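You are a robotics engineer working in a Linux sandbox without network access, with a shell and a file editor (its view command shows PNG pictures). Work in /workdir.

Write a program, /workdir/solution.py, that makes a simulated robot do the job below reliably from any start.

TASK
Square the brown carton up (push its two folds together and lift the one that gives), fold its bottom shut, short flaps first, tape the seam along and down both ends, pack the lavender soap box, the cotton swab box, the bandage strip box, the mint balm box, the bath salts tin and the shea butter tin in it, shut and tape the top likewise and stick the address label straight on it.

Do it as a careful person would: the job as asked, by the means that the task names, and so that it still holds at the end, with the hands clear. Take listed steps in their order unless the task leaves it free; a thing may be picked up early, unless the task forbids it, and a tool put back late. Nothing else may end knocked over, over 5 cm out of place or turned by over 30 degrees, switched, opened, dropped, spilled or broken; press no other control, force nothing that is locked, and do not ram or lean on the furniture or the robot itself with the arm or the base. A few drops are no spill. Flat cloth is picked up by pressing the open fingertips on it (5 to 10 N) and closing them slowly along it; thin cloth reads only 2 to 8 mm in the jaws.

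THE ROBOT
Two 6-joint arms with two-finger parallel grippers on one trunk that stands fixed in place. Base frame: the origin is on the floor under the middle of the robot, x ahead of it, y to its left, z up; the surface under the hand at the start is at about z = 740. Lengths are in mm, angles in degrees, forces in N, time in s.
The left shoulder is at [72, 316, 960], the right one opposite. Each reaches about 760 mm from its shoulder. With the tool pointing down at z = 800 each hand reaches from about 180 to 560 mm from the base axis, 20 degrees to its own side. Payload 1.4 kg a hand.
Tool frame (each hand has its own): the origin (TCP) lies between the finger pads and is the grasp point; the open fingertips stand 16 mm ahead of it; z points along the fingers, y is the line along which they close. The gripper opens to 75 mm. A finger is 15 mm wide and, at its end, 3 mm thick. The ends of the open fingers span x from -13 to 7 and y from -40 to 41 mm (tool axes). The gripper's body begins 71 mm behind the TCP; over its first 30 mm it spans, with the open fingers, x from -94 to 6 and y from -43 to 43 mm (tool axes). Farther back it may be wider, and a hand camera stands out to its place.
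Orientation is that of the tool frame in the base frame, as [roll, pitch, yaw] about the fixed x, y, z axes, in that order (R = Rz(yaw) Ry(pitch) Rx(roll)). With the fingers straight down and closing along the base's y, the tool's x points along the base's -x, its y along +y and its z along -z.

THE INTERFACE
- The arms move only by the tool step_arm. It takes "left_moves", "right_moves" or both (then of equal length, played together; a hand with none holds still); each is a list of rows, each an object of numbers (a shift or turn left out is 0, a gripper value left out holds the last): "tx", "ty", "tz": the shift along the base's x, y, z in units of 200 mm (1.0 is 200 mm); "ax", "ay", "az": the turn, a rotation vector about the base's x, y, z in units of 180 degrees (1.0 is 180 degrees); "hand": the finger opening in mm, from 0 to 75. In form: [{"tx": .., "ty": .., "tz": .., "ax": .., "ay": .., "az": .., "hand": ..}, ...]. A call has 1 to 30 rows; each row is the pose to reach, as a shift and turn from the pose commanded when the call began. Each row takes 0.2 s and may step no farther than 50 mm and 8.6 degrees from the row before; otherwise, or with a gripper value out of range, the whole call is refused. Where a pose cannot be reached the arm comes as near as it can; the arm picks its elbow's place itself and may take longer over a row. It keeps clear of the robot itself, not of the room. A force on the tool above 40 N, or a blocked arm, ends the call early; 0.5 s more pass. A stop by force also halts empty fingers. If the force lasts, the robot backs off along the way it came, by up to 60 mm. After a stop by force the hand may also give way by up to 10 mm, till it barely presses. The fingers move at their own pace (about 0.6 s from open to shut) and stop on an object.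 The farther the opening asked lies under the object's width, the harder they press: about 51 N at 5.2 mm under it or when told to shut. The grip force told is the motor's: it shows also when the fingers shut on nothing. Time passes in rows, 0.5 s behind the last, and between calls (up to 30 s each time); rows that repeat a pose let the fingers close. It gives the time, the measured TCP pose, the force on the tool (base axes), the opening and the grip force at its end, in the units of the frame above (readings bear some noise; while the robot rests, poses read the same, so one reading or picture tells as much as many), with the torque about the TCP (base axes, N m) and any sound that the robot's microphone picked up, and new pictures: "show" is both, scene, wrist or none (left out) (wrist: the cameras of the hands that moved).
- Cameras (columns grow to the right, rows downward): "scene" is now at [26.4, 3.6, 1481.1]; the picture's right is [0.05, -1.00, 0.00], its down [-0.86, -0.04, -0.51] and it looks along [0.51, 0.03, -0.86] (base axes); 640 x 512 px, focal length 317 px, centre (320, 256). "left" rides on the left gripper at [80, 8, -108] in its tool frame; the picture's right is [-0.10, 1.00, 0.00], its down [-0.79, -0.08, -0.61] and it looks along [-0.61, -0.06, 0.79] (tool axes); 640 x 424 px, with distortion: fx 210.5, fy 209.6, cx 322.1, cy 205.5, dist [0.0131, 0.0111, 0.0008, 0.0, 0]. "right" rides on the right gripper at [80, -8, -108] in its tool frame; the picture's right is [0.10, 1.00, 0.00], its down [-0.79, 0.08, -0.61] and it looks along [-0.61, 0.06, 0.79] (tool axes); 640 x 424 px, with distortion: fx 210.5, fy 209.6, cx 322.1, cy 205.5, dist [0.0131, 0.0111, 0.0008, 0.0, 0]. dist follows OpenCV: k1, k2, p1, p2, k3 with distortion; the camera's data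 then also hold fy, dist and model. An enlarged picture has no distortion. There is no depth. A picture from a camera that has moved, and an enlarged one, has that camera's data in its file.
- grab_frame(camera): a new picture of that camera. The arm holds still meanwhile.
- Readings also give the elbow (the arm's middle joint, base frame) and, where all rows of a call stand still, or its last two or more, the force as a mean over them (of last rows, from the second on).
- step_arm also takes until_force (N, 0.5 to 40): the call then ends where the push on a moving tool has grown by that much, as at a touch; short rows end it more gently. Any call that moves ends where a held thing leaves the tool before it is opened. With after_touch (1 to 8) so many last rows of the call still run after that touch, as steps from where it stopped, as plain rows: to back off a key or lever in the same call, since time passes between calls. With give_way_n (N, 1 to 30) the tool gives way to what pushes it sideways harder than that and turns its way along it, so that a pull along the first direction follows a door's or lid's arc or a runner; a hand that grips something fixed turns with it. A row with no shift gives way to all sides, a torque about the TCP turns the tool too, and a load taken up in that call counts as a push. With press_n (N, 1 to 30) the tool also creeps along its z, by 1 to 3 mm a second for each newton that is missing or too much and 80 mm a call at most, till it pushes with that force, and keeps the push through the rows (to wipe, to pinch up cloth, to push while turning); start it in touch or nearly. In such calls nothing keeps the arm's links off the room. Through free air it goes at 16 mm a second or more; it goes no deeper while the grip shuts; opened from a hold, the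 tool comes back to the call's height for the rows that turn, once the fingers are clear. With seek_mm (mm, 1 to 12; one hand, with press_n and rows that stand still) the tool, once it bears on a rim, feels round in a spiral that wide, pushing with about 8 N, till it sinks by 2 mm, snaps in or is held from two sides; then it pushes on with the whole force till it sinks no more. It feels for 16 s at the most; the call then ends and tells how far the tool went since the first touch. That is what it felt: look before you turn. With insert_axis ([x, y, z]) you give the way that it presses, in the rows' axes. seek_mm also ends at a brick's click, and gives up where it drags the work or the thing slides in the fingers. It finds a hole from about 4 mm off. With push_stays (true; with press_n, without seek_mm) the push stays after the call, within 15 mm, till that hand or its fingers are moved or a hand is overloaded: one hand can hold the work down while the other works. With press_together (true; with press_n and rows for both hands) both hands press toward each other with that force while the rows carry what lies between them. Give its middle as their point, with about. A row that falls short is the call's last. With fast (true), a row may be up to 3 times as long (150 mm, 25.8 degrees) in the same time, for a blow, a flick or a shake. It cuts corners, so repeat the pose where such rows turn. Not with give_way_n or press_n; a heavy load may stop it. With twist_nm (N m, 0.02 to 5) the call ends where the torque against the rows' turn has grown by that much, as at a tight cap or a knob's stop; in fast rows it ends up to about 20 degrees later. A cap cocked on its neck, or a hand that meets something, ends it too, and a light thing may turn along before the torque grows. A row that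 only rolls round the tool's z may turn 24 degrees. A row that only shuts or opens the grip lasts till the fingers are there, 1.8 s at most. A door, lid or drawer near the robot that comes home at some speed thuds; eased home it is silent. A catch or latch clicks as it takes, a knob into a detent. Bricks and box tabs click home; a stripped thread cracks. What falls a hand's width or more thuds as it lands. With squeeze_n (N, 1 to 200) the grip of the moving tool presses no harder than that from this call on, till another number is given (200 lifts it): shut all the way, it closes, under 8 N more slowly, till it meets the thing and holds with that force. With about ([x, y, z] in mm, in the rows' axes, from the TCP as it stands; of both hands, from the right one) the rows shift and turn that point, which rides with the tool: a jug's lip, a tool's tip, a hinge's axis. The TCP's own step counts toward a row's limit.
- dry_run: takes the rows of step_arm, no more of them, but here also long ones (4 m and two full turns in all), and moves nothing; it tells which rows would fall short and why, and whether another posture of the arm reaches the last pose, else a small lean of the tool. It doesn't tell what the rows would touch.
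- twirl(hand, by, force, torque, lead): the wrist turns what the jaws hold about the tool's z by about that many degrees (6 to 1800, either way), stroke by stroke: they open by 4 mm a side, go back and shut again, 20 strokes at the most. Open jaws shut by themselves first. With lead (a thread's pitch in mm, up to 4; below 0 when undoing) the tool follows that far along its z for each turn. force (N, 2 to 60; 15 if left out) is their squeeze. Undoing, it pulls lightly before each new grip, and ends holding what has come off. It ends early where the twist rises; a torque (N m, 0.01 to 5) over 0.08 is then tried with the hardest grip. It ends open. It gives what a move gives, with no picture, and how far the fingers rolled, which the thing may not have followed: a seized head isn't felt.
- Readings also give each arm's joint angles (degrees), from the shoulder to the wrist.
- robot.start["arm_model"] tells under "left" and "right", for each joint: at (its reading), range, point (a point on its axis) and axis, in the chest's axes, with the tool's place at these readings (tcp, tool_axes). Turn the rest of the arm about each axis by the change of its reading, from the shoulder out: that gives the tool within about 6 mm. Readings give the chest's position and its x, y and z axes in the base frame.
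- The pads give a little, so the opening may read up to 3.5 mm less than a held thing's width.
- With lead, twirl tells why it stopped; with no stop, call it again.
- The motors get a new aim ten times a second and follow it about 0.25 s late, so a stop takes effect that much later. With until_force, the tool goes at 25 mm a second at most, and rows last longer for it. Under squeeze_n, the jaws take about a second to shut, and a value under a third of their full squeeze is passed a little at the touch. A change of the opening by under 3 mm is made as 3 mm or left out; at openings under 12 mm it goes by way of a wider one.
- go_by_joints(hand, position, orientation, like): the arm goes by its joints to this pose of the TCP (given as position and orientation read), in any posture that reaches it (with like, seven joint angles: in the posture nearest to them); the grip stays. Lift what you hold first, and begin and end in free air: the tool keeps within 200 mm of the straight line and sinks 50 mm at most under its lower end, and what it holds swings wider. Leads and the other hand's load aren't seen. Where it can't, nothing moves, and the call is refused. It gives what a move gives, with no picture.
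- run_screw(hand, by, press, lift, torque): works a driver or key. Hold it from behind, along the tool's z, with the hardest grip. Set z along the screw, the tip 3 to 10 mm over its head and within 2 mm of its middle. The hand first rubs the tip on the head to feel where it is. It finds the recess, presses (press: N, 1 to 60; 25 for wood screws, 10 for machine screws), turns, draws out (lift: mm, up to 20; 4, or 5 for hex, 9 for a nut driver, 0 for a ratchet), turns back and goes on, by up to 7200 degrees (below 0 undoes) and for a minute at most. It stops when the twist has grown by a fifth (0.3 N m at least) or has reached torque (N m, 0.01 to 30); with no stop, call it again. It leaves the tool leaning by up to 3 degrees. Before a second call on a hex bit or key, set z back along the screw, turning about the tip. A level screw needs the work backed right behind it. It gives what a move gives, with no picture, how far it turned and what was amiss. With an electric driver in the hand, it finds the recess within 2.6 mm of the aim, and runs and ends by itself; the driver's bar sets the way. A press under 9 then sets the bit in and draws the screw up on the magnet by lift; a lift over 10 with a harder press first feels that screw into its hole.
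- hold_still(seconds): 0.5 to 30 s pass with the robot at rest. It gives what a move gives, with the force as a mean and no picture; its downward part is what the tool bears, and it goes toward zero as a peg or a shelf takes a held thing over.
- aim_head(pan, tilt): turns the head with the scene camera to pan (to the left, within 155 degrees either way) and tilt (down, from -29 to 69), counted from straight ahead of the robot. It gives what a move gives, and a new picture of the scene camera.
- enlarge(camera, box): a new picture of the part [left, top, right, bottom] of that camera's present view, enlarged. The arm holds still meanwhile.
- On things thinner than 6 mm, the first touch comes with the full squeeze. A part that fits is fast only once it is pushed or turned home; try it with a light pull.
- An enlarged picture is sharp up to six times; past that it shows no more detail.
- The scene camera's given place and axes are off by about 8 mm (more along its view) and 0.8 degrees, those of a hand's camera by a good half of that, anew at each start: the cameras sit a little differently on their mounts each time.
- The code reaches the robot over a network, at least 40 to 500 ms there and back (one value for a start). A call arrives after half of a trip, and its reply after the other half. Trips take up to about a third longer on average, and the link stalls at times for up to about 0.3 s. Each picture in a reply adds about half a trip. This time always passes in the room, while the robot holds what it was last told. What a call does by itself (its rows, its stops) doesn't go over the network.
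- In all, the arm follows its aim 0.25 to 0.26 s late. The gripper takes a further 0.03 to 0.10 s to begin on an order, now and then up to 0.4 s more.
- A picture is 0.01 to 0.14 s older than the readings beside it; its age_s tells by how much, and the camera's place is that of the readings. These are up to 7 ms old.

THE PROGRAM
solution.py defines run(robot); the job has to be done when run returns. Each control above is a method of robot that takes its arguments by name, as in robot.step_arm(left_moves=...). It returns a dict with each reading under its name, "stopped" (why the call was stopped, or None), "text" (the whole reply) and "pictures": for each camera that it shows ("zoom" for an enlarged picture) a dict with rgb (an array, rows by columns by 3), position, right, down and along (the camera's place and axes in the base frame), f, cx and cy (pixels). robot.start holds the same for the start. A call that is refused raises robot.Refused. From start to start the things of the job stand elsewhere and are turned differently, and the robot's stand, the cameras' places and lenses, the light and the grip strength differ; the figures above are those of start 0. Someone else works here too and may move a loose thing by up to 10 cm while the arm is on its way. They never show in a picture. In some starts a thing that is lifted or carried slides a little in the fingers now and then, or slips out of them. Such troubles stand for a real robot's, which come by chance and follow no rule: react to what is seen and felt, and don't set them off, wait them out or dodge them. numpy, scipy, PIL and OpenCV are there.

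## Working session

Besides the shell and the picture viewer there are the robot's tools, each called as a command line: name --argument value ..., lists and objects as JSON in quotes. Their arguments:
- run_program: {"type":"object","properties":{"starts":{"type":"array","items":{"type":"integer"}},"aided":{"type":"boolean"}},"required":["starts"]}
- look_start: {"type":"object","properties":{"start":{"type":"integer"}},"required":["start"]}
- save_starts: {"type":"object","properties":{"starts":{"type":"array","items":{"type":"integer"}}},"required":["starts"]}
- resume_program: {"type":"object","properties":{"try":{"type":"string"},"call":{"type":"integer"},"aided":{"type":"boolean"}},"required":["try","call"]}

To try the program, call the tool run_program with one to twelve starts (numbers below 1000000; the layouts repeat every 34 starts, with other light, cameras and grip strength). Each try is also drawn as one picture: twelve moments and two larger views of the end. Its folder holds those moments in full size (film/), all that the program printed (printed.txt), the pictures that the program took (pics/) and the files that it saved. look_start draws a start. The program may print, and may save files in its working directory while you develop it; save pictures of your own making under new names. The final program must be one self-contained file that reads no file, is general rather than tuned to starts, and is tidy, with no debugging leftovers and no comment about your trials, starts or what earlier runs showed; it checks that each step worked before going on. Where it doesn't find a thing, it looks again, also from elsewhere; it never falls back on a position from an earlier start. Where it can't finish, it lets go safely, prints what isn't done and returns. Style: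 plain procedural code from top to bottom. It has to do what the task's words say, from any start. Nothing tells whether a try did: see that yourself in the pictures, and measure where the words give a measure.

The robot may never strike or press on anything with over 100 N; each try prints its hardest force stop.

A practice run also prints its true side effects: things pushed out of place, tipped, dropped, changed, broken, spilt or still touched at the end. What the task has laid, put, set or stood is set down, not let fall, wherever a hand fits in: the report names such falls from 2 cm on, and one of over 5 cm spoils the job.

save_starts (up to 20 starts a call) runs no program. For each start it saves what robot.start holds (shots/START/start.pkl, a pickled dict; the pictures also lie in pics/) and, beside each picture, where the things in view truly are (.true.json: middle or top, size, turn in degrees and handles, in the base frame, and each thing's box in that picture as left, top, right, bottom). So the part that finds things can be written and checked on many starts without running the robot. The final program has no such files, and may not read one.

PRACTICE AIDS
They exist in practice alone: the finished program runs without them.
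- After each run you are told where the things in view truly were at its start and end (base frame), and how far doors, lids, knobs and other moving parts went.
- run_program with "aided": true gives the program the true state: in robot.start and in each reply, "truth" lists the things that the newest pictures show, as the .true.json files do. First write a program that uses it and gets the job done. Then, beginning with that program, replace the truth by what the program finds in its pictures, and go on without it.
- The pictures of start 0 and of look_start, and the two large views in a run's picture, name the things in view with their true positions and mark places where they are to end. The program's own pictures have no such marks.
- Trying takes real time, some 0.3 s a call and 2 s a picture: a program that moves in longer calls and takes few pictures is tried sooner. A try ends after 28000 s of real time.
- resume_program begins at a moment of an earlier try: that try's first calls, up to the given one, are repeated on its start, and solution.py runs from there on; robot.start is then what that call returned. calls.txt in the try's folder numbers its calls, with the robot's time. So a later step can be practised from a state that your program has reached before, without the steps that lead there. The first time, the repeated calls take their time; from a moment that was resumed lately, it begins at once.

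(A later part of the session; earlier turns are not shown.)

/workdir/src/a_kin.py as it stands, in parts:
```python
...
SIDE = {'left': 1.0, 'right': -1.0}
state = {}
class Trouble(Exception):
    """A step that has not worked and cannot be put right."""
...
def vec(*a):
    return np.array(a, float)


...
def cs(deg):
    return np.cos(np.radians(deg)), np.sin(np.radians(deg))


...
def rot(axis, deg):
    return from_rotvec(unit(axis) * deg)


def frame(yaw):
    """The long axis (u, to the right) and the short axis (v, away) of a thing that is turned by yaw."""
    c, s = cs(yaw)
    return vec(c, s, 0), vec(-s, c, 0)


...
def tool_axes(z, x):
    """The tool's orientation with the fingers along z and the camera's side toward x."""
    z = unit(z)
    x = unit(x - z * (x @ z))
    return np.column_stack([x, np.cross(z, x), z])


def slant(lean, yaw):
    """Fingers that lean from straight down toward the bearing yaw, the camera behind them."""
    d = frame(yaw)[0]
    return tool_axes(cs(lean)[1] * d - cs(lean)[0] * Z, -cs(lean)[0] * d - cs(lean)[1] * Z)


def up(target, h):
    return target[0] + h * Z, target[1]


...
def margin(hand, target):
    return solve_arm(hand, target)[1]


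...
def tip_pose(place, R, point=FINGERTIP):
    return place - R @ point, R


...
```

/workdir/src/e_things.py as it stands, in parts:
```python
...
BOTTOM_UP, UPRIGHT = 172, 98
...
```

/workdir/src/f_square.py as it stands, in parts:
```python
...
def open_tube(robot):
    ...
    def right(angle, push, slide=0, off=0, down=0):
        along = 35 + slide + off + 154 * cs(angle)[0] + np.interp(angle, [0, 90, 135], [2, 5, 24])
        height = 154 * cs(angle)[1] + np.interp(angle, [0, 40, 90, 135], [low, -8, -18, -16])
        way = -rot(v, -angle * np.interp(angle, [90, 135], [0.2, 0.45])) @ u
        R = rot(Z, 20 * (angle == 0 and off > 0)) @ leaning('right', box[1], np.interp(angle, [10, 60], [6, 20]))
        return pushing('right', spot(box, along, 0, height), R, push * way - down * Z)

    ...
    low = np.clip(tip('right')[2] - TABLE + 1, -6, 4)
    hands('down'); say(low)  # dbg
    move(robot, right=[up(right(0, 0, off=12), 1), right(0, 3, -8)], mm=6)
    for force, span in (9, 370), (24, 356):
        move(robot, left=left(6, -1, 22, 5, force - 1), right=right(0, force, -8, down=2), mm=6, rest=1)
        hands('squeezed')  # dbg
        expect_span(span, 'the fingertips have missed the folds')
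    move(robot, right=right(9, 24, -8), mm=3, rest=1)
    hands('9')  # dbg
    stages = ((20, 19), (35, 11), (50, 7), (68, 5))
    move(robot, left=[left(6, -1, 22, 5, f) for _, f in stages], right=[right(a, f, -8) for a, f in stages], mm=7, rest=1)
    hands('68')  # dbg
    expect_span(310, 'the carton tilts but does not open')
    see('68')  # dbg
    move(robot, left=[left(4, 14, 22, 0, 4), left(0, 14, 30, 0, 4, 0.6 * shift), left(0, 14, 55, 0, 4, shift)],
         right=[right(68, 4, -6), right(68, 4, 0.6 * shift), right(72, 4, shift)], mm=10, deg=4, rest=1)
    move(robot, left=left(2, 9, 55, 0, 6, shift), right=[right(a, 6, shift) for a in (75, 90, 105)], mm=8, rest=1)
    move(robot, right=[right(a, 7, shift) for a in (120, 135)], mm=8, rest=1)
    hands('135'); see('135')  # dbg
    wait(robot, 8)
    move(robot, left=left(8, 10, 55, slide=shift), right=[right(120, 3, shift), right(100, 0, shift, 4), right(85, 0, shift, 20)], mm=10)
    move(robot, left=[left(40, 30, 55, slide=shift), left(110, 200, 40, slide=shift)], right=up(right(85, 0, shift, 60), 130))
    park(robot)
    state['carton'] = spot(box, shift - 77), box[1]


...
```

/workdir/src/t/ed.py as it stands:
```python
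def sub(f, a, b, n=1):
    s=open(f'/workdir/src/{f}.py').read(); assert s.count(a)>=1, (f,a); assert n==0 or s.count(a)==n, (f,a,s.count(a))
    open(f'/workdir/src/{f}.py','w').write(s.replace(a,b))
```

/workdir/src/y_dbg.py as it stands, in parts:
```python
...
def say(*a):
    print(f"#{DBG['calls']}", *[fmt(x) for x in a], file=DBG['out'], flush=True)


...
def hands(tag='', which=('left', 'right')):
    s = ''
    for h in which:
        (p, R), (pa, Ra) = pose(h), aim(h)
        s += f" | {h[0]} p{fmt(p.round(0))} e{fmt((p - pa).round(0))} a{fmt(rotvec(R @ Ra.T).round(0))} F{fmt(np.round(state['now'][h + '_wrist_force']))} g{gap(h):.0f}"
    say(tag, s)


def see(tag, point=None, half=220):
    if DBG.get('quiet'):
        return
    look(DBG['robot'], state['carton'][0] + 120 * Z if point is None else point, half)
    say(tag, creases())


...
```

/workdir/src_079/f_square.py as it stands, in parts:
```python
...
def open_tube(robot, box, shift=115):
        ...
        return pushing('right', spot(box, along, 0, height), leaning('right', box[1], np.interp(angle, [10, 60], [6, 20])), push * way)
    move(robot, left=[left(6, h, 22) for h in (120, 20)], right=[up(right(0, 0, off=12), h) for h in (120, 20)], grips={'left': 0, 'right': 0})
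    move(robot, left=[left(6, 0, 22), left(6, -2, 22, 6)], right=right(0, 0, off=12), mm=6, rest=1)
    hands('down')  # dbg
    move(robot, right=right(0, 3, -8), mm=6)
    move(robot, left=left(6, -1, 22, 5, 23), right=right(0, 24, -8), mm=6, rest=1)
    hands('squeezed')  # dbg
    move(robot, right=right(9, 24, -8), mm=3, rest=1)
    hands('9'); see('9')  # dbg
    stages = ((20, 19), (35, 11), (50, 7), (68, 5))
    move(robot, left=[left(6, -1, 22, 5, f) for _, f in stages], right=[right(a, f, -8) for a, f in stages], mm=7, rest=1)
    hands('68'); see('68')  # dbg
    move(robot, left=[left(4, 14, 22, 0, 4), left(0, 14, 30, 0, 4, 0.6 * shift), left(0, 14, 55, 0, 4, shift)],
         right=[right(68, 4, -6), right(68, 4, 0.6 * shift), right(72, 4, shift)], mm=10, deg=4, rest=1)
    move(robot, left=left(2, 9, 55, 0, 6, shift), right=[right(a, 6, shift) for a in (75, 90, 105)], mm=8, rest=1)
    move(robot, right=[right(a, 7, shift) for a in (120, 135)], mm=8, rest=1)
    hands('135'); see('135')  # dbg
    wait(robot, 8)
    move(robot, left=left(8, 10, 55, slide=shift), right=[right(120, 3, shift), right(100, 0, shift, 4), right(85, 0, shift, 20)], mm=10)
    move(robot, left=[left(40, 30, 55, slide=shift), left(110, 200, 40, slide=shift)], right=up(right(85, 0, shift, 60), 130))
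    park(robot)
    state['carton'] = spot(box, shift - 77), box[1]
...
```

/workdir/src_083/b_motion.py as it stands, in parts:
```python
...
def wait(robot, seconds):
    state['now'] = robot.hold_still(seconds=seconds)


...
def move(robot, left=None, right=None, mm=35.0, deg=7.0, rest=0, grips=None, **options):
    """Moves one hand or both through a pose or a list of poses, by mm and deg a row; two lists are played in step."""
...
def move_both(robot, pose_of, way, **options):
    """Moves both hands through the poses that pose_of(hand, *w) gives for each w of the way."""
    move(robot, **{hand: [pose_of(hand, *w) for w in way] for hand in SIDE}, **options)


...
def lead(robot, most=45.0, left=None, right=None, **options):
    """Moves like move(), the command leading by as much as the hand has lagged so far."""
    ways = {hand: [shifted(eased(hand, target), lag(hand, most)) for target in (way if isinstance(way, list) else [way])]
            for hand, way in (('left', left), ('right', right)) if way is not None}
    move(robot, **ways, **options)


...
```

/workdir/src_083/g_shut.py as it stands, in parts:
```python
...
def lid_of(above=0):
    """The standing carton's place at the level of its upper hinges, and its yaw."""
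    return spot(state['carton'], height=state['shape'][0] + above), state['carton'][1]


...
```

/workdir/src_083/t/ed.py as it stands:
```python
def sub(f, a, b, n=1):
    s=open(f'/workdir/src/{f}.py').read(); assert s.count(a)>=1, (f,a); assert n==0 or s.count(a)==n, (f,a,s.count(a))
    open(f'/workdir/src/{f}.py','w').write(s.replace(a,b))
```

```bash
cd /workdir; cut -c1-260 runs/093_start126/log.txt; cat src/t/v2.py
```

```text
#65 == stage 2 squaring the carton up t=103
#68 dragged  | l p[454 103 762] e[-13 -8 9] a[-3 4 0] F[-6 0 5] g0 | r p[457 -99 764] e[-10 4 9] a[2 3 0] F[-5 -2 8] g0
#68 [3 3.7 -3.4 5.9 -0.1 -0.7]
#69 [3.7 2.5 -2.5 5.4 -0.1 -0.6]
#69 dragged  | l p[455 102 763] e[-10 -5 7] a[-2 3 0] F[-2 -0 4] g0 | r p[457 -99 765] e[-5 4 8] a[3 2 0] F[2 -1 7] g0
#72   saw flat [474.4 5.5] -86.7 score 1.05 err [2.4 2.4] 0.3
#74 down  | l p[463 211 753] e[-0 -3 7] a[-1 0 0] F[-2 1 8] g0 | r p[487 -199 755] e[-2 -0 7] a[-0 1 -0] F[4 -0 10] g0
#74 -0.10
#76 squeezed  | l p[462 206 754] e[-2 18 -3] a[4 0 -0] F[2 11 8] g0 | r p[484 -168 756] e[-0 -21 -3] a[-5 -0 1] F[7 -7 3] g0
#76   span 367.04 370
#77 squeezed  | l p[461 201 755] e[-3 56 -23] a[16 -1 -1] F[-5 28 7] g0 | r p[483 -162 757] e[3 -67 -18] a[-18 -2 2] F[3 -26 2] g0
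#77   span 355.16 356
#78 9  | l p[461 201 755] e[-3 56 -23] a[16 -1 -1] F[2 27 8] g0 | r p[481 -161 777] e[1 -68 -21] a[-18 -2 3] F[2 -25 -1] g0
#79 68  | l p[462 211 753] e[-2 13 0] a[3 -0 -1] F[0 9 8] g0 | r p[479 -137 879] e[-1 -63 -9] a[-16 -1 2] F[-2 -26 7] g0
#79   span 362.62 310
#80 MISHAP the carton tilts but does not open
#86   saw flat [474 13.5] -86.5 score 1.05 0.58 err [2 2.4] 0.5
#86 c[468 88 742] y-87.0 t0 
#89 dragged  | l p[454 103 762] e[-4 -0 7] a[-1 1 0] F[-4 4 7] g0 | r p[449 -99 764] e[0 13 13] a[5 1 -1] F[2 2 6] g0
#89 [2.9 4 -2.9 -2.6 0.3 -1]
#90 [2.6 2 -2 -2.2 0.3 -0.5]
#90 dragged  | l p[454 101 763] e[-1 2 5] a[-0 1 0] F[-3 2 6] g0 | r p[450 -99 765] e[-2 13 12] a[5 1 -1] F[4 3 4] g0
#93   saw flat [476.7 7.9] -92.0 score 1.03 err [1.4 2.9] 0.0
#95 down  | l p[482 214 753] e[-3 -3 7] a[-1 1 0] F[-1 1 8] g0 | r p[471 -197 754] e[-1 0 6] a[0 0 -0] F[4 1 12] g0
#95 -0.42
#97 squeezed  | l p[481 208 754] e[-2 19 -2] a[4 0 -1] F[-4 10 6] g0 | r p[472 -167 757] e[-2 -22 -2] a[-6 0 1] F[3 -7 0] g0
#97   span 367.13 370
#98 squeezed  | l p[479 203 755] e[3 58 -22] a[16 -3 -2] F[1 27 8] g0 | r p[469 -161 757] e[-7 -67 -19] a[-18 0 2] F[5 -23 1] g0
#98   span 354.87 356
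#99 9  | l p[479 203 755] e[3 58 -22] a[16 -3 -2] F[1 27 8] g0 | r p[469 -159 780] e[-7 -67 -20] a[-18 0 2] F[-2 -24 1] g0
#100 68  | l p[481 210 754] e[-2 11 1] a[2 0 -0] F[3 5 7] g0 | r p[474 -80 886] e[-0 -8 -2] a[-2 -0 0] F[-6 -4 0] g0
#100   span 307.88 310
#101 68 c[478 90 743] y-91.0 t0 lw=69 lbf=0 ltf=0 rtf=0 rbf=-0
#104 135  | l p[478 97 759] e[1 8 -6] a[3 -1 0] F[-1 6 -3] g0 | r p[469 -74 851] e[-6 -16 7] a[-3 1 0] F[-0 -10 16] g0
#105 135 c[472 -36 752] y-94.0 t6 lw=135 rtf=0 rbf=-0 lbf=0 ltf=2
#110   saw tube [473.1 -24.6] -92.9 score 1.11 0.72 err [-0.9 -2.6] 0.1
#110 c[474 -22 742] y-93.0 t0 
#111 == stage 3 standing it bottom up t=239
#113 at flap  | l p[373 -4 901] e[0 1 3] a[-1 -0 0] F[-1 2 2] g50
#114 gripped  | l p[375 -5 907] e[2 -1 9] a[-1 -2 -0] F[1 -1 -0] g3
#115 gripped c[473 -21 743] y-92.0 t1 bbf=-11 lbf=0 rbf=-0 fbf=0 lw=87
#117 down  | l p[523 3 967] e[2 -3 8] a[-1 -1 -0] F[-4 1 3] g3
#118 down c[384 -56 864] y-66.0 t90 bbf=4 lbf=0 rbf=-0 fbf=0 lw=82
#122   saw (172, (0, 0)) [459 -34.5] -65.5 score 1.12 0.57 err [6.5 -9] 0.5
#122 c[384 -56 864] y-66.0 t90 
#123 == stage 4 folding the bottom shut t=269
#129 creased  | l p[432 21 906] e[9 -4 11] a[-2 -3 1] F[1 1 6] g0 | r p[482 -85 909] e[13 11 22] a[4 -4 1] F[-2 -4 26] g0
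#130 creased c[432 -22 858] y-44.0 t80 lw=12 lbf=20 fbf=-39 bbf=-5 rbf=6 ltf=1
#134   saw (172, (70, 0)) [418.8 -84.4] -77.2 score 0.62 0.52 0.53 0.51 0.54 0.60 err [-13.5 -76.4] -54.2
#135   saw (172, (0, 0)) [419.3 -83.9] -75.2 score 0.64 0.63 0.58 0.57 0.57 err [-13 -75.9] -52.2
#137   saw (172, (70, 0)) [573.9 52] -22.9 score 0.79 0.76 0.75 0.72 0.72 0.77 err [141.6 60] 0.1
#138 c[403 -77 862] y-23.0 t89 
#139   !! right hand out of reach, approached as far as the arm can 
#141 MISHAP the fingers have missed the flap
#147   saw (172, (90, 51)) [695.2 36.9] -4.1 score 0.79 0.70 0.66 0.65 0.65 err [215.3 73.2] 12.9
#147 c[458 -108 862] y-17.0 t89 
#148 == stage 5 taping the bottom t=407
#149 END c[458 -108 862] y-17.0 t89 
#149 END [462 -427 824] y-91.0 t0 [439 -300 778] y-1.0 t0
#!/usr/bin/env python3
"""v2.py cols width RUN:call ..."""
import sys, glob, os
from PIL import Image, ImageDraw
cols, w = int(sys.argv[1]), int(sys.argv[2]); want = sys.argv[3:]
h = int(w * .8); W = Image.new('RGB', (cols * w, -(-len(want) // cols) * h))
for i, a in enumerate(want):
    r, c = a.split(':'); c = int(c)
    d = (glob.glob(f'/workdir/runs/{r}') or glob.glob(f'/workdir/runs/{r}*'))[0]
    calls = [int(l.split()[0]) for l in open(d + '/calls.txt') if 'enlarge' in l]
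    fs = sorted(glob.glob(d + '/pics/*_zoom.png'), key=lambda f: int(os.path.basename(f).split('_')[0]))
    z = dict(zip(calls[::-1], fs[::-1]))
    m = Image.open(z[c]).convert('RGB').resize((w, h), Image.LANCZOS); dr = ImageDraw.Draw(m); dr.rectangle([0, 0, 110, 12], fill='black'); dr.text((2, 0), a, fill='yellow')
    W.paste(m, (i % cols * w, i // cols * h))
W.save('/workdir/pics/m.png')
```

```bash
cd /workdir/src; python3 t/v2.py 3 600 093_start126:101 093_start126:105 093_start126:110 093_start126:118 093_start126:122 093_start126:130; sed -n '120,131p' /workdir/runs/093_start126/calls.txt | cut -c1-300
```

```text
120 261.1 s step_arm
121 264.4 s step_arm
122 264.6 s enlarge
123 268.9 s hold_still
124 273.7 s step_arm
125 275.6 s step_arm
126 277.2 s step_arm
127 278.9 s step_arm
128 280.8 s step_arm
129 282.4 s step_arm
130 282.6 s enlarge
131 289.4 s hold_still
```

View /workdir/pics/m.png

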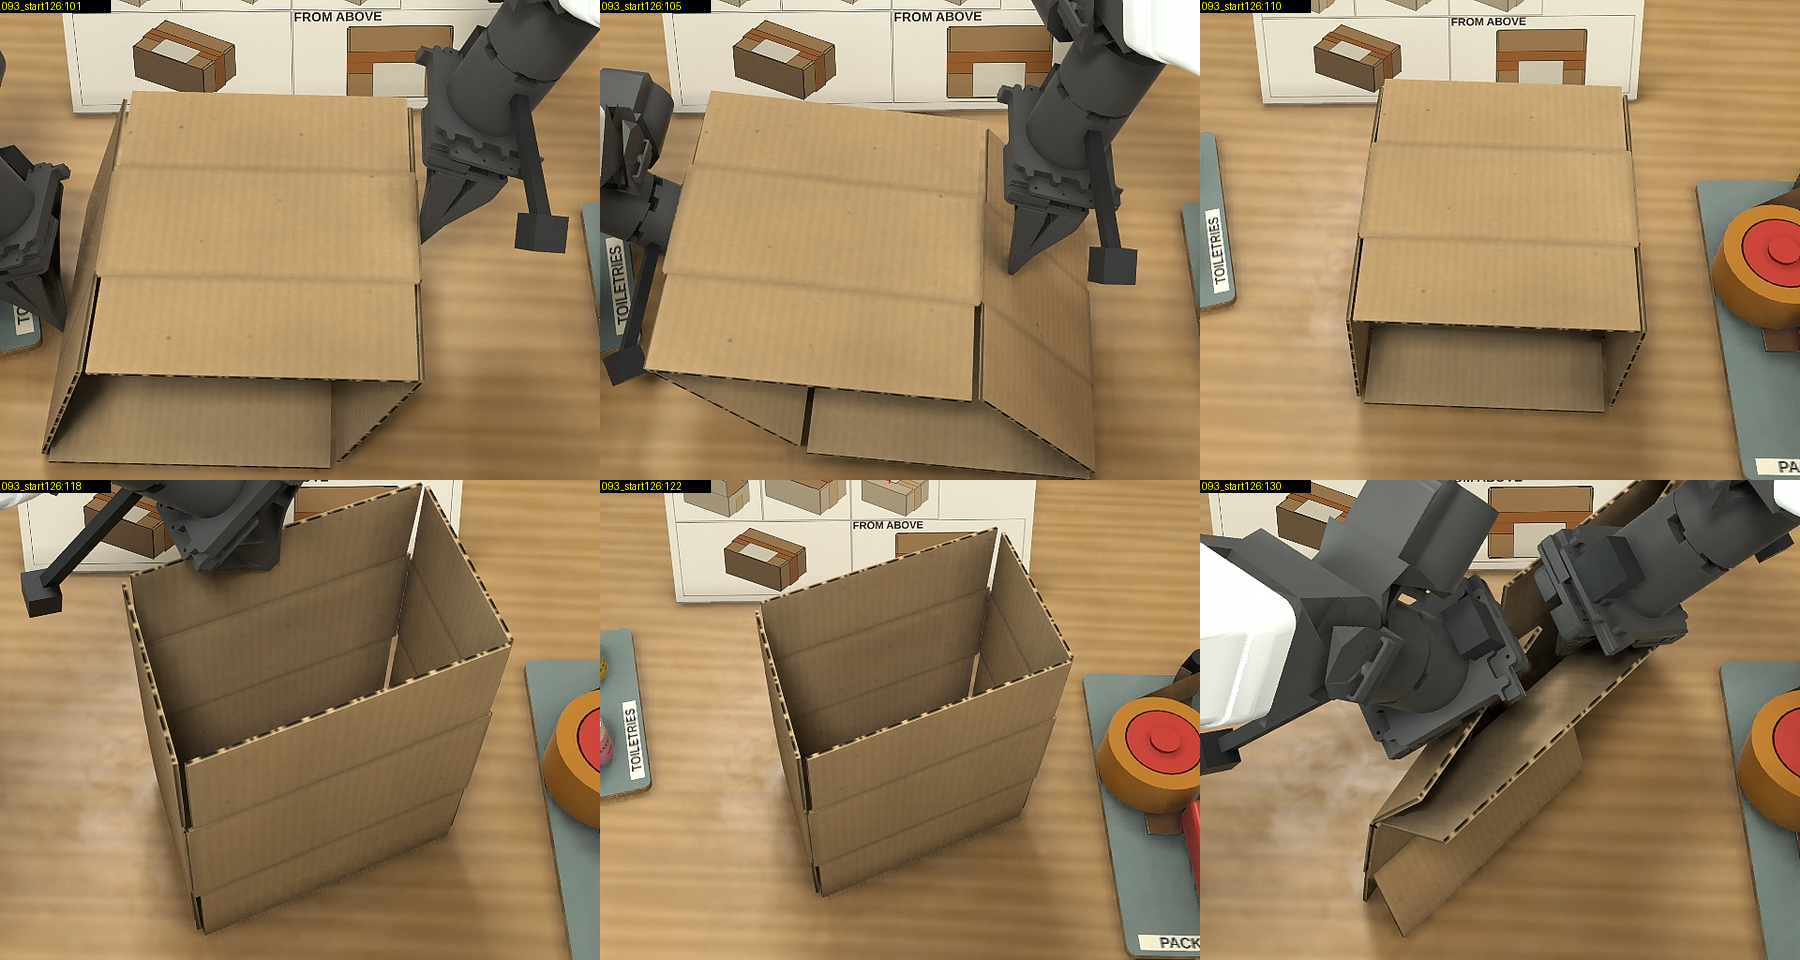

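```bash
cd /workdir/src; cat > /tmp/e1.py <<'E'
def crease_short_flaps(robot):
    lid = lid_of()
    u, v = frame(lid[1])
    def push(hand, angle):
        inward, (c, s) = SIDE[hand] * u, cs(angle)
        place = lid[0] - 4 * Z - 110 * inward + np.interp(angle, [30, 90], [62, 54]) * (c * Z + s * inward) + 5 * (s * Z - c * inward)
        return tip_pose(place, tool_axes(cs(32)[1] * inward - cs(32)[0] * Z + 0.25 * v, -inward))
    move(robot, **{hand: [up(push(hand, -25), 60), push(hand, -20)] for hand in SIDE}, grips={'left': 0, 'right': 0})
    hands('start'); see('start')
    for angles in ((-5, 8, 18), (28, 40), (52, 64)):
        lead(robot, **{hand: [push(hand, angle) for angle in angles] for hand in SIDE}, mm=8)
        hands(angles[-1]); see(angles[-1])
    raise Trouble('end')
def let_go(robot): pass
E
python3 mk.py last=4 from=093_start126:4 /tmp/e1.py
```

```text
resume 093_start126 call 123
```

resume_program --try "093_start126" --call 123 --aided true

```text
start 126: the program ran to its end; ended at 282 s after 9 calls; force stops 0; side effects: care carton left bottom is still touched; care carton right bottom is still touched; care carton front bottom is still touched; picture: runs/094_start126/film.png
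truly, at the start (base frame, mm): brown carton middle [379.0, 62.0, 742.0], turned -71.0 degrees; lavender soap box middle [456.0, 446.0, 763.0], turned 15.0 degrees; brown carton inside top [339.0, 48.0, 818.0], turned -71.0 degrees; cotton swab box middle [563.0, 473.0, 764.0], turned 15.0 degrees; bandage strip box middle [477.0, 363.0, 762.0], turned 15.0 degrees; mint balm box middle [584.0, 391.0, 766.0], turned 15.0 degrees; bath salts tin middle [498.0, 286.0, 773.0], turned 15.0 degrees; shea butter tin middle [604.0, 314.0, 766.0], turned 15.0 degrees; address label middle [462.0, -427.0, 824.0], turned -91.0 degrees; brown carton front bottom flap middle [298.0, 33.0, 742.0], turned to 0.0 degrees (shut 90.0, open 0.0); brown carton left bottom flap middle [290.0, 68.0, 748.0], turned to 0.0 degrees (shut 90.0, open 0.0); brown carton back bottom flap middle [347.0, -108.0, 751.0], turned to 0.0 degrees (shut 90.0, open 0.0); brown carton left wall middle [367.0, 95.0, 748.0], turned to 2.0 degrees (shut 90.0, open 0.0); brown carton back wall middle [429.0, -80.0, 751.0], turned to 178.0 degrees (shut 90.0, open 0.0); brown carton left top flap middle [445.0, 122.0, 748.0], turned to 0.0 degrees (shut 90.0, open 0.0); brown carton front top flap middle [461.0, 90.0, 742.0], turned to 0.0 degrees (shut 90.0, open 0.0)
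truly, at the end (base frame, mm): brown carton middle [426.0, -37.0, 864.0], turned -45.0 degrees; lavender soap box middle [456.0, 446.0, 763.0], turned 15.0 degrees; brown carton inside top [480.0, 18.0, 906.0], turned -45.0 degrees; cotton swab box middle [563.0, 473.0, 764.0], turned 15.0 degrees; bandage strip box middle [477.0, 363.0, 762.0], turned 15.0 degrees; mint balm box middle [584.0, 391.0, 766.0], turned 15.0 degrees; bath salts tin middle [498.0, 286.0, 773.0], turned 15.0 degrees; shea butter tin middle [604.0, 314.0, 766.0], turned 15.0 degrees; address label middle [462.0, -427.0, 824.0], turned -91.0 degrees; brown carton left bottom flap middle [420.0, 14.0, 944.0], turned to 21.8 degrees (shut 90.0, open 0.0); brown carton front bottom flap middle [418.0, -45.0, 948.0], turned to -18.5 degrees (shut 90.0, open 0.0); brown carton right bottom flap middle [580.0, -126.0, 946.0], turned to 5.8 degrees (shut 90.0, open 0.0); brown carton back bottom flap middle [577.0, -63.0, 950.0], turned to -3.5 degrees (shut 90.0, open 0.0); brown carton left wall middle [423.0, 28.0, 864.0], turned to 32.7 degrees (shut 90.0, open 0.0); brown carton back wall middle [576.0, -65.0, 864.0], turned to 147.3 degrees (shut 90.0, open 0.0); brown carton right wall middle [579.0, -130.0, 864.0], turned to 32.7 degrees (shut 90.0, open 0.0)
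truly, parts that move: brown carton front bottom flap turns from 90 (shut) to 0 (open) degrees: 0 at the start, -18.5 to 0.1 on the way, -18.5 at the end; brown carton left bottom flap turns from 90 (shut) to 0 (open) degrees: 0 at the start, 0 to 21.8 on the way, 21.8 at the end; brown carton back bottom flap turns from 90 (shut) to 0 (open) degrees: 0 at the start, -10.6 to 3.5 on the way, -3.5 at the end; brown carton left wall turns from 90 (shut) to 0 (open) degrees: 2 at the start, 2 to 135 on the way, 32.7 at the end; brown carton back wall turns from 90 (shut) to 0 (open) degrees: 178 at the start, 45 to 178 on the way, 147.3 at the end; brown carton left top flap turns from 90 (shut) to 0 (open) degrees: 0 at the start, 0 to 2.3 on the way, 1.3 at the end; brown carton front top flap turns from 90 (shut) to 0 (open) degrees: 0 at the start, 0 to 0.4 on the way, 0.4 at the end; brown carton right wall turns from 90 (shut) to 0 (open) degrees: 2 at the start, 2 to 135 on the way, 32.7 at the end
Stopped at folding the bottom shut: end. Not done: folding the bottom shut, taping the bottom, turning it upright, packing, bringing it back, folding the top shut, taping the top, putting the tape gun back, sticking the label on.
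```

```bash
cd /workdir; cut -c1-260 runs/094_start126/log.txt; cd src; python3 t/v2.py 4 480 094:125 094:127 094:129 094:131
```

```text
#123 == stage 4 folding the bottom shut t=269
#124 start  | l p[396 96 981] e[-0 1 3] a[0 0 0] F[2 -0 2] g0 | r p[515 -166 979] e[-1 1 1] a[-0 -0 -0] F[-4 0 -1] g0
#125 start c[384 -56 864] y-66.0 t90 rbf=-0 lbf=0 lw=82 fbf=0 bbf=1
#126 18  | l p[411 65 977] e[-2 7 -1] a[1 1 0] F[-3 4 -1] g0 | r p[502 -135 978] e[2 -4 -3] a[-1 -0 -0] F[5 -1 2] g0
#127 18 c[417 -50 864] y-48.0 t90 lbf=9 rbf=7 lw=67 fbf=-1 bbf=-1
#128 40  | l p[418 41 973] e[-5 9 1] a[2 1 0] F[-7 7 4] g0 | r p[499 -113 976] e[11 -5 3] a[-1 -3 -0] F[6 -4 6] g0
#129 40 c[424 -37 864] y-46.0 t90 lbf=16 rbf=4 fbf=-11 lw=44 bbf=-2
#130 64  | l p[433 25 953] e[1 7 4] a[1 -1 1] F[-0 3 5] g0 | r p[497 -96 962] e[24 -3 15] a[-0 -7 0] F[3 -7 13] g0
#131 64 c[426 -37 864] y-45.0 t90 lbf=22 fbf=-18 rbf=6 bbf=-4 lw=33
#131 STOPPED end
#132 END c[426 -37 864] y-45.0 t90 lbf=22 fbf=-18 rbf=6 bbf=-4 lw=33
#132 END [462 -427 824] y-91.0 t0 None
```

View /workdir/pics/m.png

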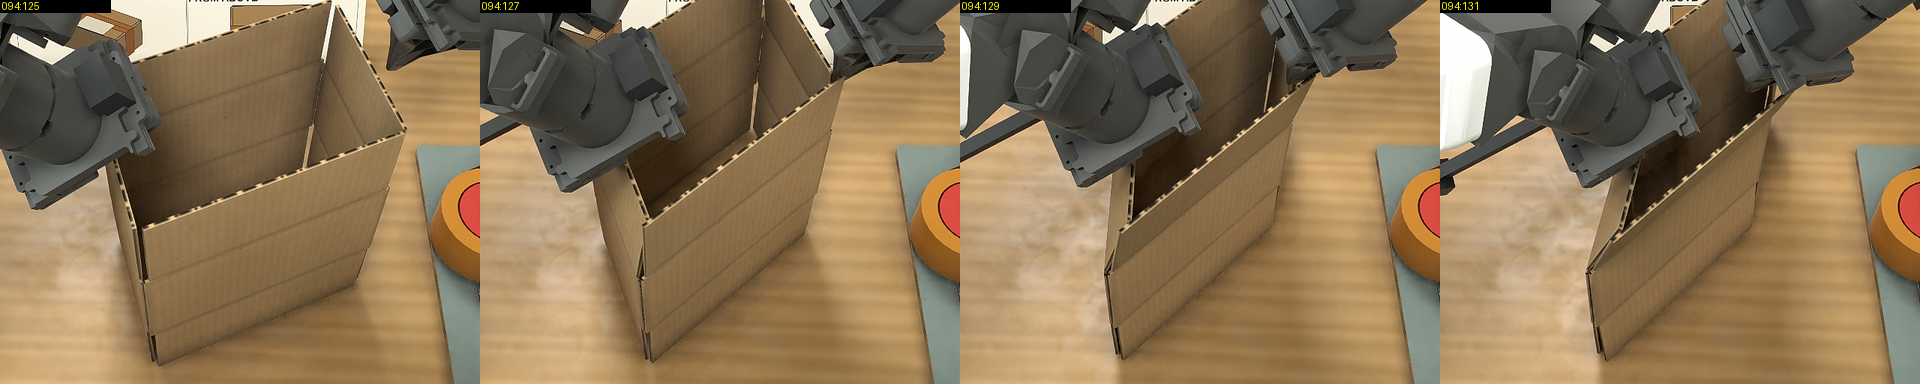

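```bash
cd /workdir/src; cat > /tmp/e1.py <<'E'
def crease_short_flaps(robot):
    lid = lid_of()
    u, v = frame(lid[1])
    def push(hand, angle, above=0):
        inward, (c, s) = SIDE[hand] * u, cs(angle)
        place = lid[0] + (above - 4) * Z - 112 * inward + 58 * (c * Z + s * inward)
        R = rot(v, -SIDE[hand] * 4) @ slant(25, lid[1] + 90)
        return tip_pose(place + 20 * inward, R)
    for h in SIDE: say(h, [margin(h, push(h, a)) for a in (-5, 20, 40)])
    move(robot, **{hand: [push(hand, -12, 70), push(hand, -12, 35)] for hand in SIDE}, grips={'left': 40, 'right': 40})
    move(robot, **{hand: push(hand, -12) for hand in SIDE}, mm=12)
    hands('start'); see('start')
    for angles in ((0, 12), (18, 24), (30, 36)):
        lead(robot, **{hand: [push(hand, angle) for angle in angles] for hand in SIDE}, mm=8)
        hands(angles[-1]); see(angles[-1])
    raise Trouble('end')
def let_go(robot): pass
E
python3 mk.py last=4 from=093_start126:4 /tmp/e1.py
```

```text
resume 093_start126 call 123
```

resume_program --try "093_start126" --call 123 --aided true

```text
start 126: the program ran to its end; ended at 281 s after 10 calls; force stops 0; side effects: care carton left bottom is still touched; care carton right bottom is still touched; picture: runs/095_start126/film.png
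truly, at the start (base frame, mm): brown carton middle [379.0, 62.0, 742.0], turned -71.0 degrees; lavender soap box middle [456.0, 446.0, 763.0], turned 15.0 degrees; brown carton inside top [339.0, 48.0, 818.0], turned -71.0 degrees; cotton swab box middle [563.0, 473.0, 764.0], turned 15.0 degrees; bandage strip box middle [477.0, 363.0, 762.0], turned 15.0 degrees; mint balm box middle [584.0, 391.0, 766.0], turned 15.0 degrees; bath salts tin middle [498.0, 286.0, 773.0], turned 15.0 degrees; shea butter tin middle [604.0, 314.0, 766.0], turned 15.0 degrees; address label middle [462.0, -427.0, 824.0], turned -91.0 degrees; brown carton front bottom flap middle [298.0, 33.0, 742.0], turned to 0.0 degrees (shut 90.0, open 0.0); brown carton left bottom flap middle [290.0, 68.0, 748.0], turned to 0.0 degrees (shut 90.0, open 0.0); brown carton back bottom flap middle [347.0, -108.0, 751.0], turned to 0.0 degrees (shut 90.0, open 0.0); brown carton left wall middle [367.0, 95.0, 748.0], turned to 2.0 degrees (shut 90.0, open 0.0); brown carton back wall middle [429.0, -80.0, 751.0], turned to 178.0 degrees (shut 90.0, open 0.0); brown carton left top flap middle [445.0, 122.0, 748.0], turned to 0.0 degrees (shut 90.0, open 0.0); brown carton front top flap middle [461.0, 90.0, 742.0], turned to 0.0 degrees (shut 90.0, open 0.0)
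truly, at the end (base frame, mm): brown carton middle [386.0, -60.0, 864.0], turned -67.0 degrees; lavender soap box middle [456.0, 446.0, 763.0], turned 15.0 degrees; brown carton inside top [457.0, -30.0, 906.0], turned -67.0 degrees; cotton swab box middle [563.0, 473.0, 764.0], turned 15.0 degrees; bandage strip box middle [477.0, 363.0, 762.0], turned 15.0 degrees; mint balm box middle [584.0, 391.0, 766.0], turned 15.0 degrees; bath salts tin middle [498.0, 286.0, 773.0], turned 15.0 degrees; shea butter tin middle [604.0, 314.0, 766.0], turned 15.0 degrees; address label middle [462.0, -427.0, 824.0], turned -91.0 degrees; brown carton left bottom flap middle [422.0, 47.0, 941.0], turned to 31.0 degrees (shut 90.0, open 0.0); brown carton right bottom flap middle [497.0, -119.0, 939.0], turned to 35.3 degrees (shut 90.0, open 0.0); brown carton front bottom flap middle [386.0, -60.0, 950.0], turned to -0.7 degrees (shut 90.0, open 0.0); brown carton back bottom flap middle [534.0, -14.0, 950.0], turned to -1.2 degrees (shut 90.0, open 0.0); brown carton left wall middle [416.0, 66.0, 864.0], turned to 84.0 degrees (shut 90.0, open 0.0); brown carton right wall middle [504.0, -140.0, 864.0], turned to 84.0 degrees (shut 90.0, open 0.0); brown carton back wall middle [533.0, -14.0, 864.0], turned to 96.0 degrees (shut 90.0, open 0.0)
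truly, parts that move: brown carton front bottom flap turns from 90 (shut) to 0 (open) degrees: 0 at the start, -0.7 to 0.1 on the way, -0.7 at the end; brown carton left bottom flap turns from 90 (shut) to 0 (open) degrees: 0 at the start, 0 to 31 on the way, 31 at the end; brown carton back bottom flap turns from 90 (shut) to 0 (open) degrees: 0 at the start, -1.2 to 1.1 on the way, -1.2 at the end; brown carton left wall turns from 90 (shut) to 0 (open) degrees: 2 at the start, 2 to 84 on the way, 84 at the end; brown carton back wall turns from 90 (shut) to 0 (open) degrees: 178 at the start, 96 to 178 on the way, 96 at the end; brown carton left top flap turns from 90 (shut) to 0 (open) degrees: 0 at the start, 0 to 0 on the way, 0 at the end; brown carton front top flap turns from 90 (shut) to 0 (open) degrees: 0 at the start, 0 to 0 on the way, 0 at the end; brown carton right bottom flap turns from 90 (shut) to 0 (open) degrees: -0 at the start, -0 to 35.3 on the way, 35.3 at the end
Stopped at folding the bottom shut: end. Not done: folding the bottom shut, taping the bottom, turning it upright, packing, bringing it back, folding the top shut, taping the top, putting the tape gun back, sticking the label on.
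```

```bash
cd /workdir; cut -c1-260 runs/095_start126/log.txt; cd src; python3 t/v2.py 4 480 095:126 095:128 095:130 095:132
```

```text
#123 == stage 4 folding the bottom shut t=269
#123 left [17.7 14.5 13.6]
#123 right [29 30.3 32.9]
#125 start  | l p[408 60 979] e[-1 2 0] a[0 0 -0] F[4 -3 1] g40 | r p[496 -131 979] e[-1 2 -0] a[0 0 0] F[4 2 2] g40
#126 start c[384 -56 864] y-66.0 t90 rbf=-0 lbf=0 lw=82 fbf=0 bbf=1
#127 12  | l p[414 43 979] e[-6 9 0] a[2 1 -0] F[-5 5 -1] g40 | r p[491 -117 979] e[3 -4 -1] a[-1 -0 -0] F[5 -2 3] g40
#128 12 c[385 -58 864] y-66.0 t90 rbf=6 lbf=5 fbf=0 bbf=1 lw=82
#129 24  | l p[419 34 974] e[-11 17 -1] a[4 2 -1] F[-6 8 1] g40 | r p[486 -108 977] e[7 -12 1] a[-3 -2 -0] F[-2 -5 -3] g40
#130 24 c[386 -60 864] y-67.0 t90 lbf=14 rbf=16 fbf=0 bbf=1 lw=84
#131 36  | l p[425 21 968] e[-14 22 -2] a[5 3 -1] F[-3 4 4] g40 | r p[481 -93 970] e[11 -14 1] a[-4 -3 -1] F[5 -2 5] g40
#132 36 c[386 -60 864] y-67.0 t90 lbf=31 rbf=35 fbf=-1 bbf=-1 lw=84
#132 STOPPED end
#133 END c[386 -60 864] y-67.0 t90 lbf=31 rbf=35 fbf=-1 bbf=-1 lw=84
#133 END [462 -427 824] y-91.0 t0 None
```

View /workdir/pics/m.png

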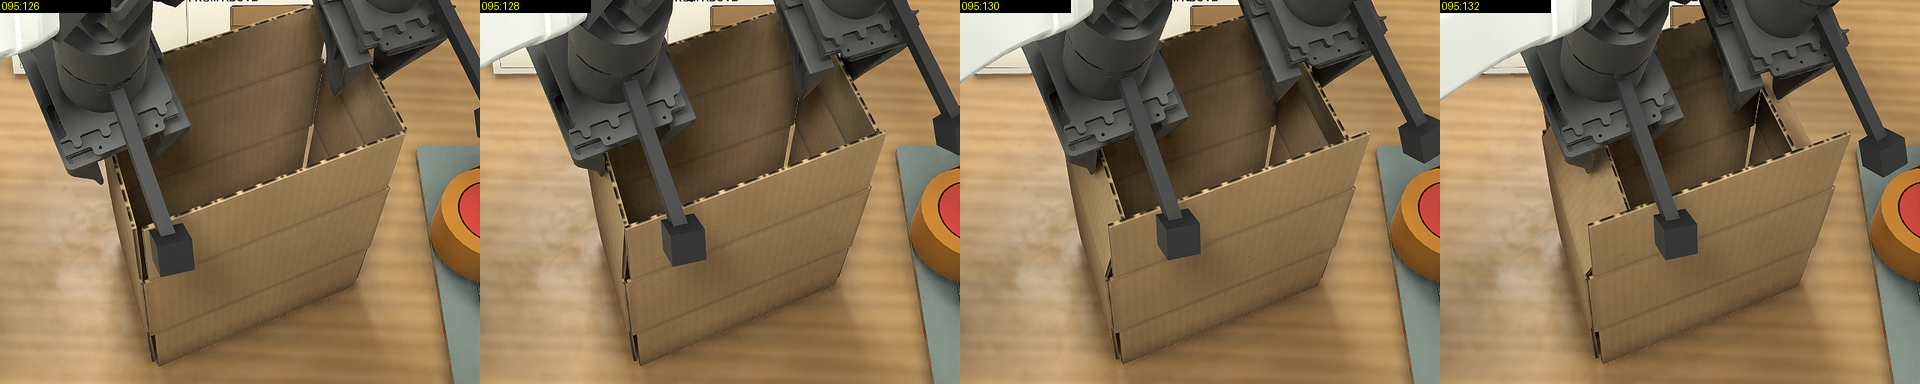

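```bash
cd /workdir/src; cp -r /workdir/src /workdir/src_092; python3 - <<'E'
exec(open('/workdir/src/t/ed.py').read())
sub('g_shut', '''def crease_short_flaps(robot):
    """Bends both short flaps well in at once, so that the carton stays put and they stay leaning in."""
    lid = lid_of()
    u, v = frame(lid[1])
''', '''def start_short_flaps(robot):
    """An open tube shears flat between sliding fingertips, so the pads of the outer fingers bend its short flaps till they brace it."""
    lid = lid_of()
    u, v = frame(lid[1])

    def push(hand, angle, above=0):
        inward, (c, s) = SIDE[hand] * u, cs(angle)
        R = rot(v, -SIDE[hand] * np.interp(angle, [15, 50], [4, 14])) @ slant(25, lid[1] + 90)
        return tip_pose(lid[0] + (above - 4) * Z - 112 * inward + 58 * (c * Z + s * inward), R, vec(0, 20 * SIDE[hand], 16))
    move_both(robot, push, [(-12, 70), (-12, 35)], grips={'left': 40, 'right': 40})
    move_both(robot, push, [(-12,)], mm=12)
    for angles in ((0, 12), (20, 28), (36, 44), (52,)):
        lead(robot, **{hand: [push(hand, angle) for angle in angles] for hand in SIDE}, mm=8)
    hands('started'); see('started')  # dbg
    wait(robot, 5)
    move_both(robot, push, [(35,), (20,), (20, 60)], mm=12)
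    hands('left it'); see('left it')  # dbg


def crease_short_flaps(robot):
    """Bends both short flaps well in at once, so that the carton stays put and they stay leaning in."""
    lid = lid_of()
    u, v = frame(lid[1])
''')
sub('g_shut', '''    move(robot, **{hand: [up(push(hand, -25), 60), push(hand, -20)]''', '''    if state['shape'][0] == BOTTOM_UP:
        start_short_flaps(robot)
    move(robot, **{hand: [up(push(hand, -25), 60), push(hand, -20)]''')
sub('g_shut', '''for angle in angles] for hand in SIDE}, mm=8)
    hands('creased')''', '''for angle in angles] for hand in SIDE}, mm=8)
        see(angles[-1])  # dbg
    hands('creased')''')
sub('f_square', """    hands('9')  # dbg
""", """    hands('9'); see('9')  # dbg
    wait(robot, 3)
    hands('9'); see('9')  # dbg
    move(robot, right=right(18, 23, -8), mm=3, rest=10)
    hands('18'); see('18')  # dbg
""")
sub('f_square', "    wait(robot, 8)\n", "    wait(robot, 25)\n")
E
python3 mk.py last=4 from=092_start126:2
```

```text
resume 092_start126 call 65
```

resume_program --try "092_start126" --call 65 --aided true

```text
start 126: the program ran to its end; ended at 363 s after 102 calls; force stops 0; side effects: none; picture: runs/096_start126/film.png
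truly, at the start (base frame, mm): brown carton middle [379.0, 62.0, 742.0], turned -71.0 degrees; lavender soap box middle [456.0, 446.0, 763.0], turned 15.0 degrees; brown carton inside top [339.0, 48.0, 818.0], turned -71.0 degrees; cotton swab box middle [563.0, 473.0, 764.0], turned 15.0 degrees; bandage strip box middle [477.0, 363.0, 762.0], turned 15.0 degrees; mint balm box middle [584.0, 391.0, 766.0], turned 15.0 degrees; bath salts tin middle [498.0, 286.0, 773.0], turned 15.0 degrees; shea butter tin middle [604.0, 314.0, 766.0], turned 15.0 degrees; address label middle [462.0, -427.0, 824.0], turned -91.0 degrees; brown carton front bottom flap middle [298.0, 33.0, 742.0], turned to 0.0 degrees (shut 90.0, open 0.0); brown carton left bottom flap middle [290.0, 68.0, 748.0], turned to 0.0 degrees (shut 90.0, open 0.0); brown carton back bottom flap middle [347.0, -108.0, 751.0], turned to 0.0 degrees (shut 90.0, open 0.0); brown carton left wall middle [367.0, 95.0, 748.0], turned to 2.0 degrees (shut 90.0, open 0.0); brown carton back wall middle [429.0, -80.0, 751.0], turned to 178.0 degrees (shut 90.0, open 0.0); brown carton left top flap middle [445.0, 122.0, 748.0], turned to 0.0 degrees (shut 90.0, open 0.0); brown carton front top flap middle [461.0, 90.0, 742.0], turned to 0.0 degrees (shut 90.0, open 0.0)
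truly, at the end (base frame, mm): brown carton middle [386.0, -66.0, 864.0], turned -68.0 degrees; lavender soap box middle [456.0, 446.0, 763.0], turned 15.0 degrees; brown carton inside top [457.0, -38.0, 906.0], turned -68.0 degrees; cotton swab box middle [563.0, 473.0, 764.0], turned 15.0 degrees; bandage strip box middle [477.0, 363.0, 762.0], turned 15.0 degrees; mint balm box middle [584.0, 391.0, 766.0], turned 15.0 degrees; bath salts tin middle [498.0, 286.0, 773.0], turned 15.0 degrees; shea butter tin middle [604.0, 314.0, 766.0], turned 15.0 degrees; address label middle [462.0, -427.0, 824.0], turned -91.0 degrees; label feeder middle [488.0, -427.0, 786.0], turned -91.0 degrees; packing work board middle [439.0, -363.0, 744.0], turned -91.0 degrees; red tape gun middle [439.0, -300.0, 778.0], turned -1.0 degrees
truly, parts that move: brown carton front bottom flap turns from 90 (shut) to 0 (open) degrees: 0 at the start, -1.8 to 90.3 on the way, 53 at the end; brown carton left bottom flap turns from 90 (shut) to 0 (open) degrees: 0 at the start, 0 to 113.4 on the way, 88.7 at the end; brown carton back bottom flap turns from 90 (shut) to 0 (open) degrees: 0 at the start, -11 to 89.7 on the way, 51.9 at the end; brown carton left wall turns from 90 (shut) to 0 (open) degrees: 2 at the start, 2 to 135 on the way, 87.5 at the end; brown carton back wall turns from 90 (shut) to 0 (open) degrees: 178 at the start, 45 to 178 on the way, 92.5 at the end; brown carton left top flap turns from 90 (shut) to 0 (open) degrees: 0 at the start, 0 to 2.6 on the way, 1.3 at the end; brown carton front top flap turns from 90 (shut) to 0 (open) degrees: 0 at the start, 0 to 0 on the way, 0 at the end; brown carton right wall turns from 90 (shut) to 0 (open) degrees: 2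 at the start, 2 to 135 on the way, 87.5 at the end
```

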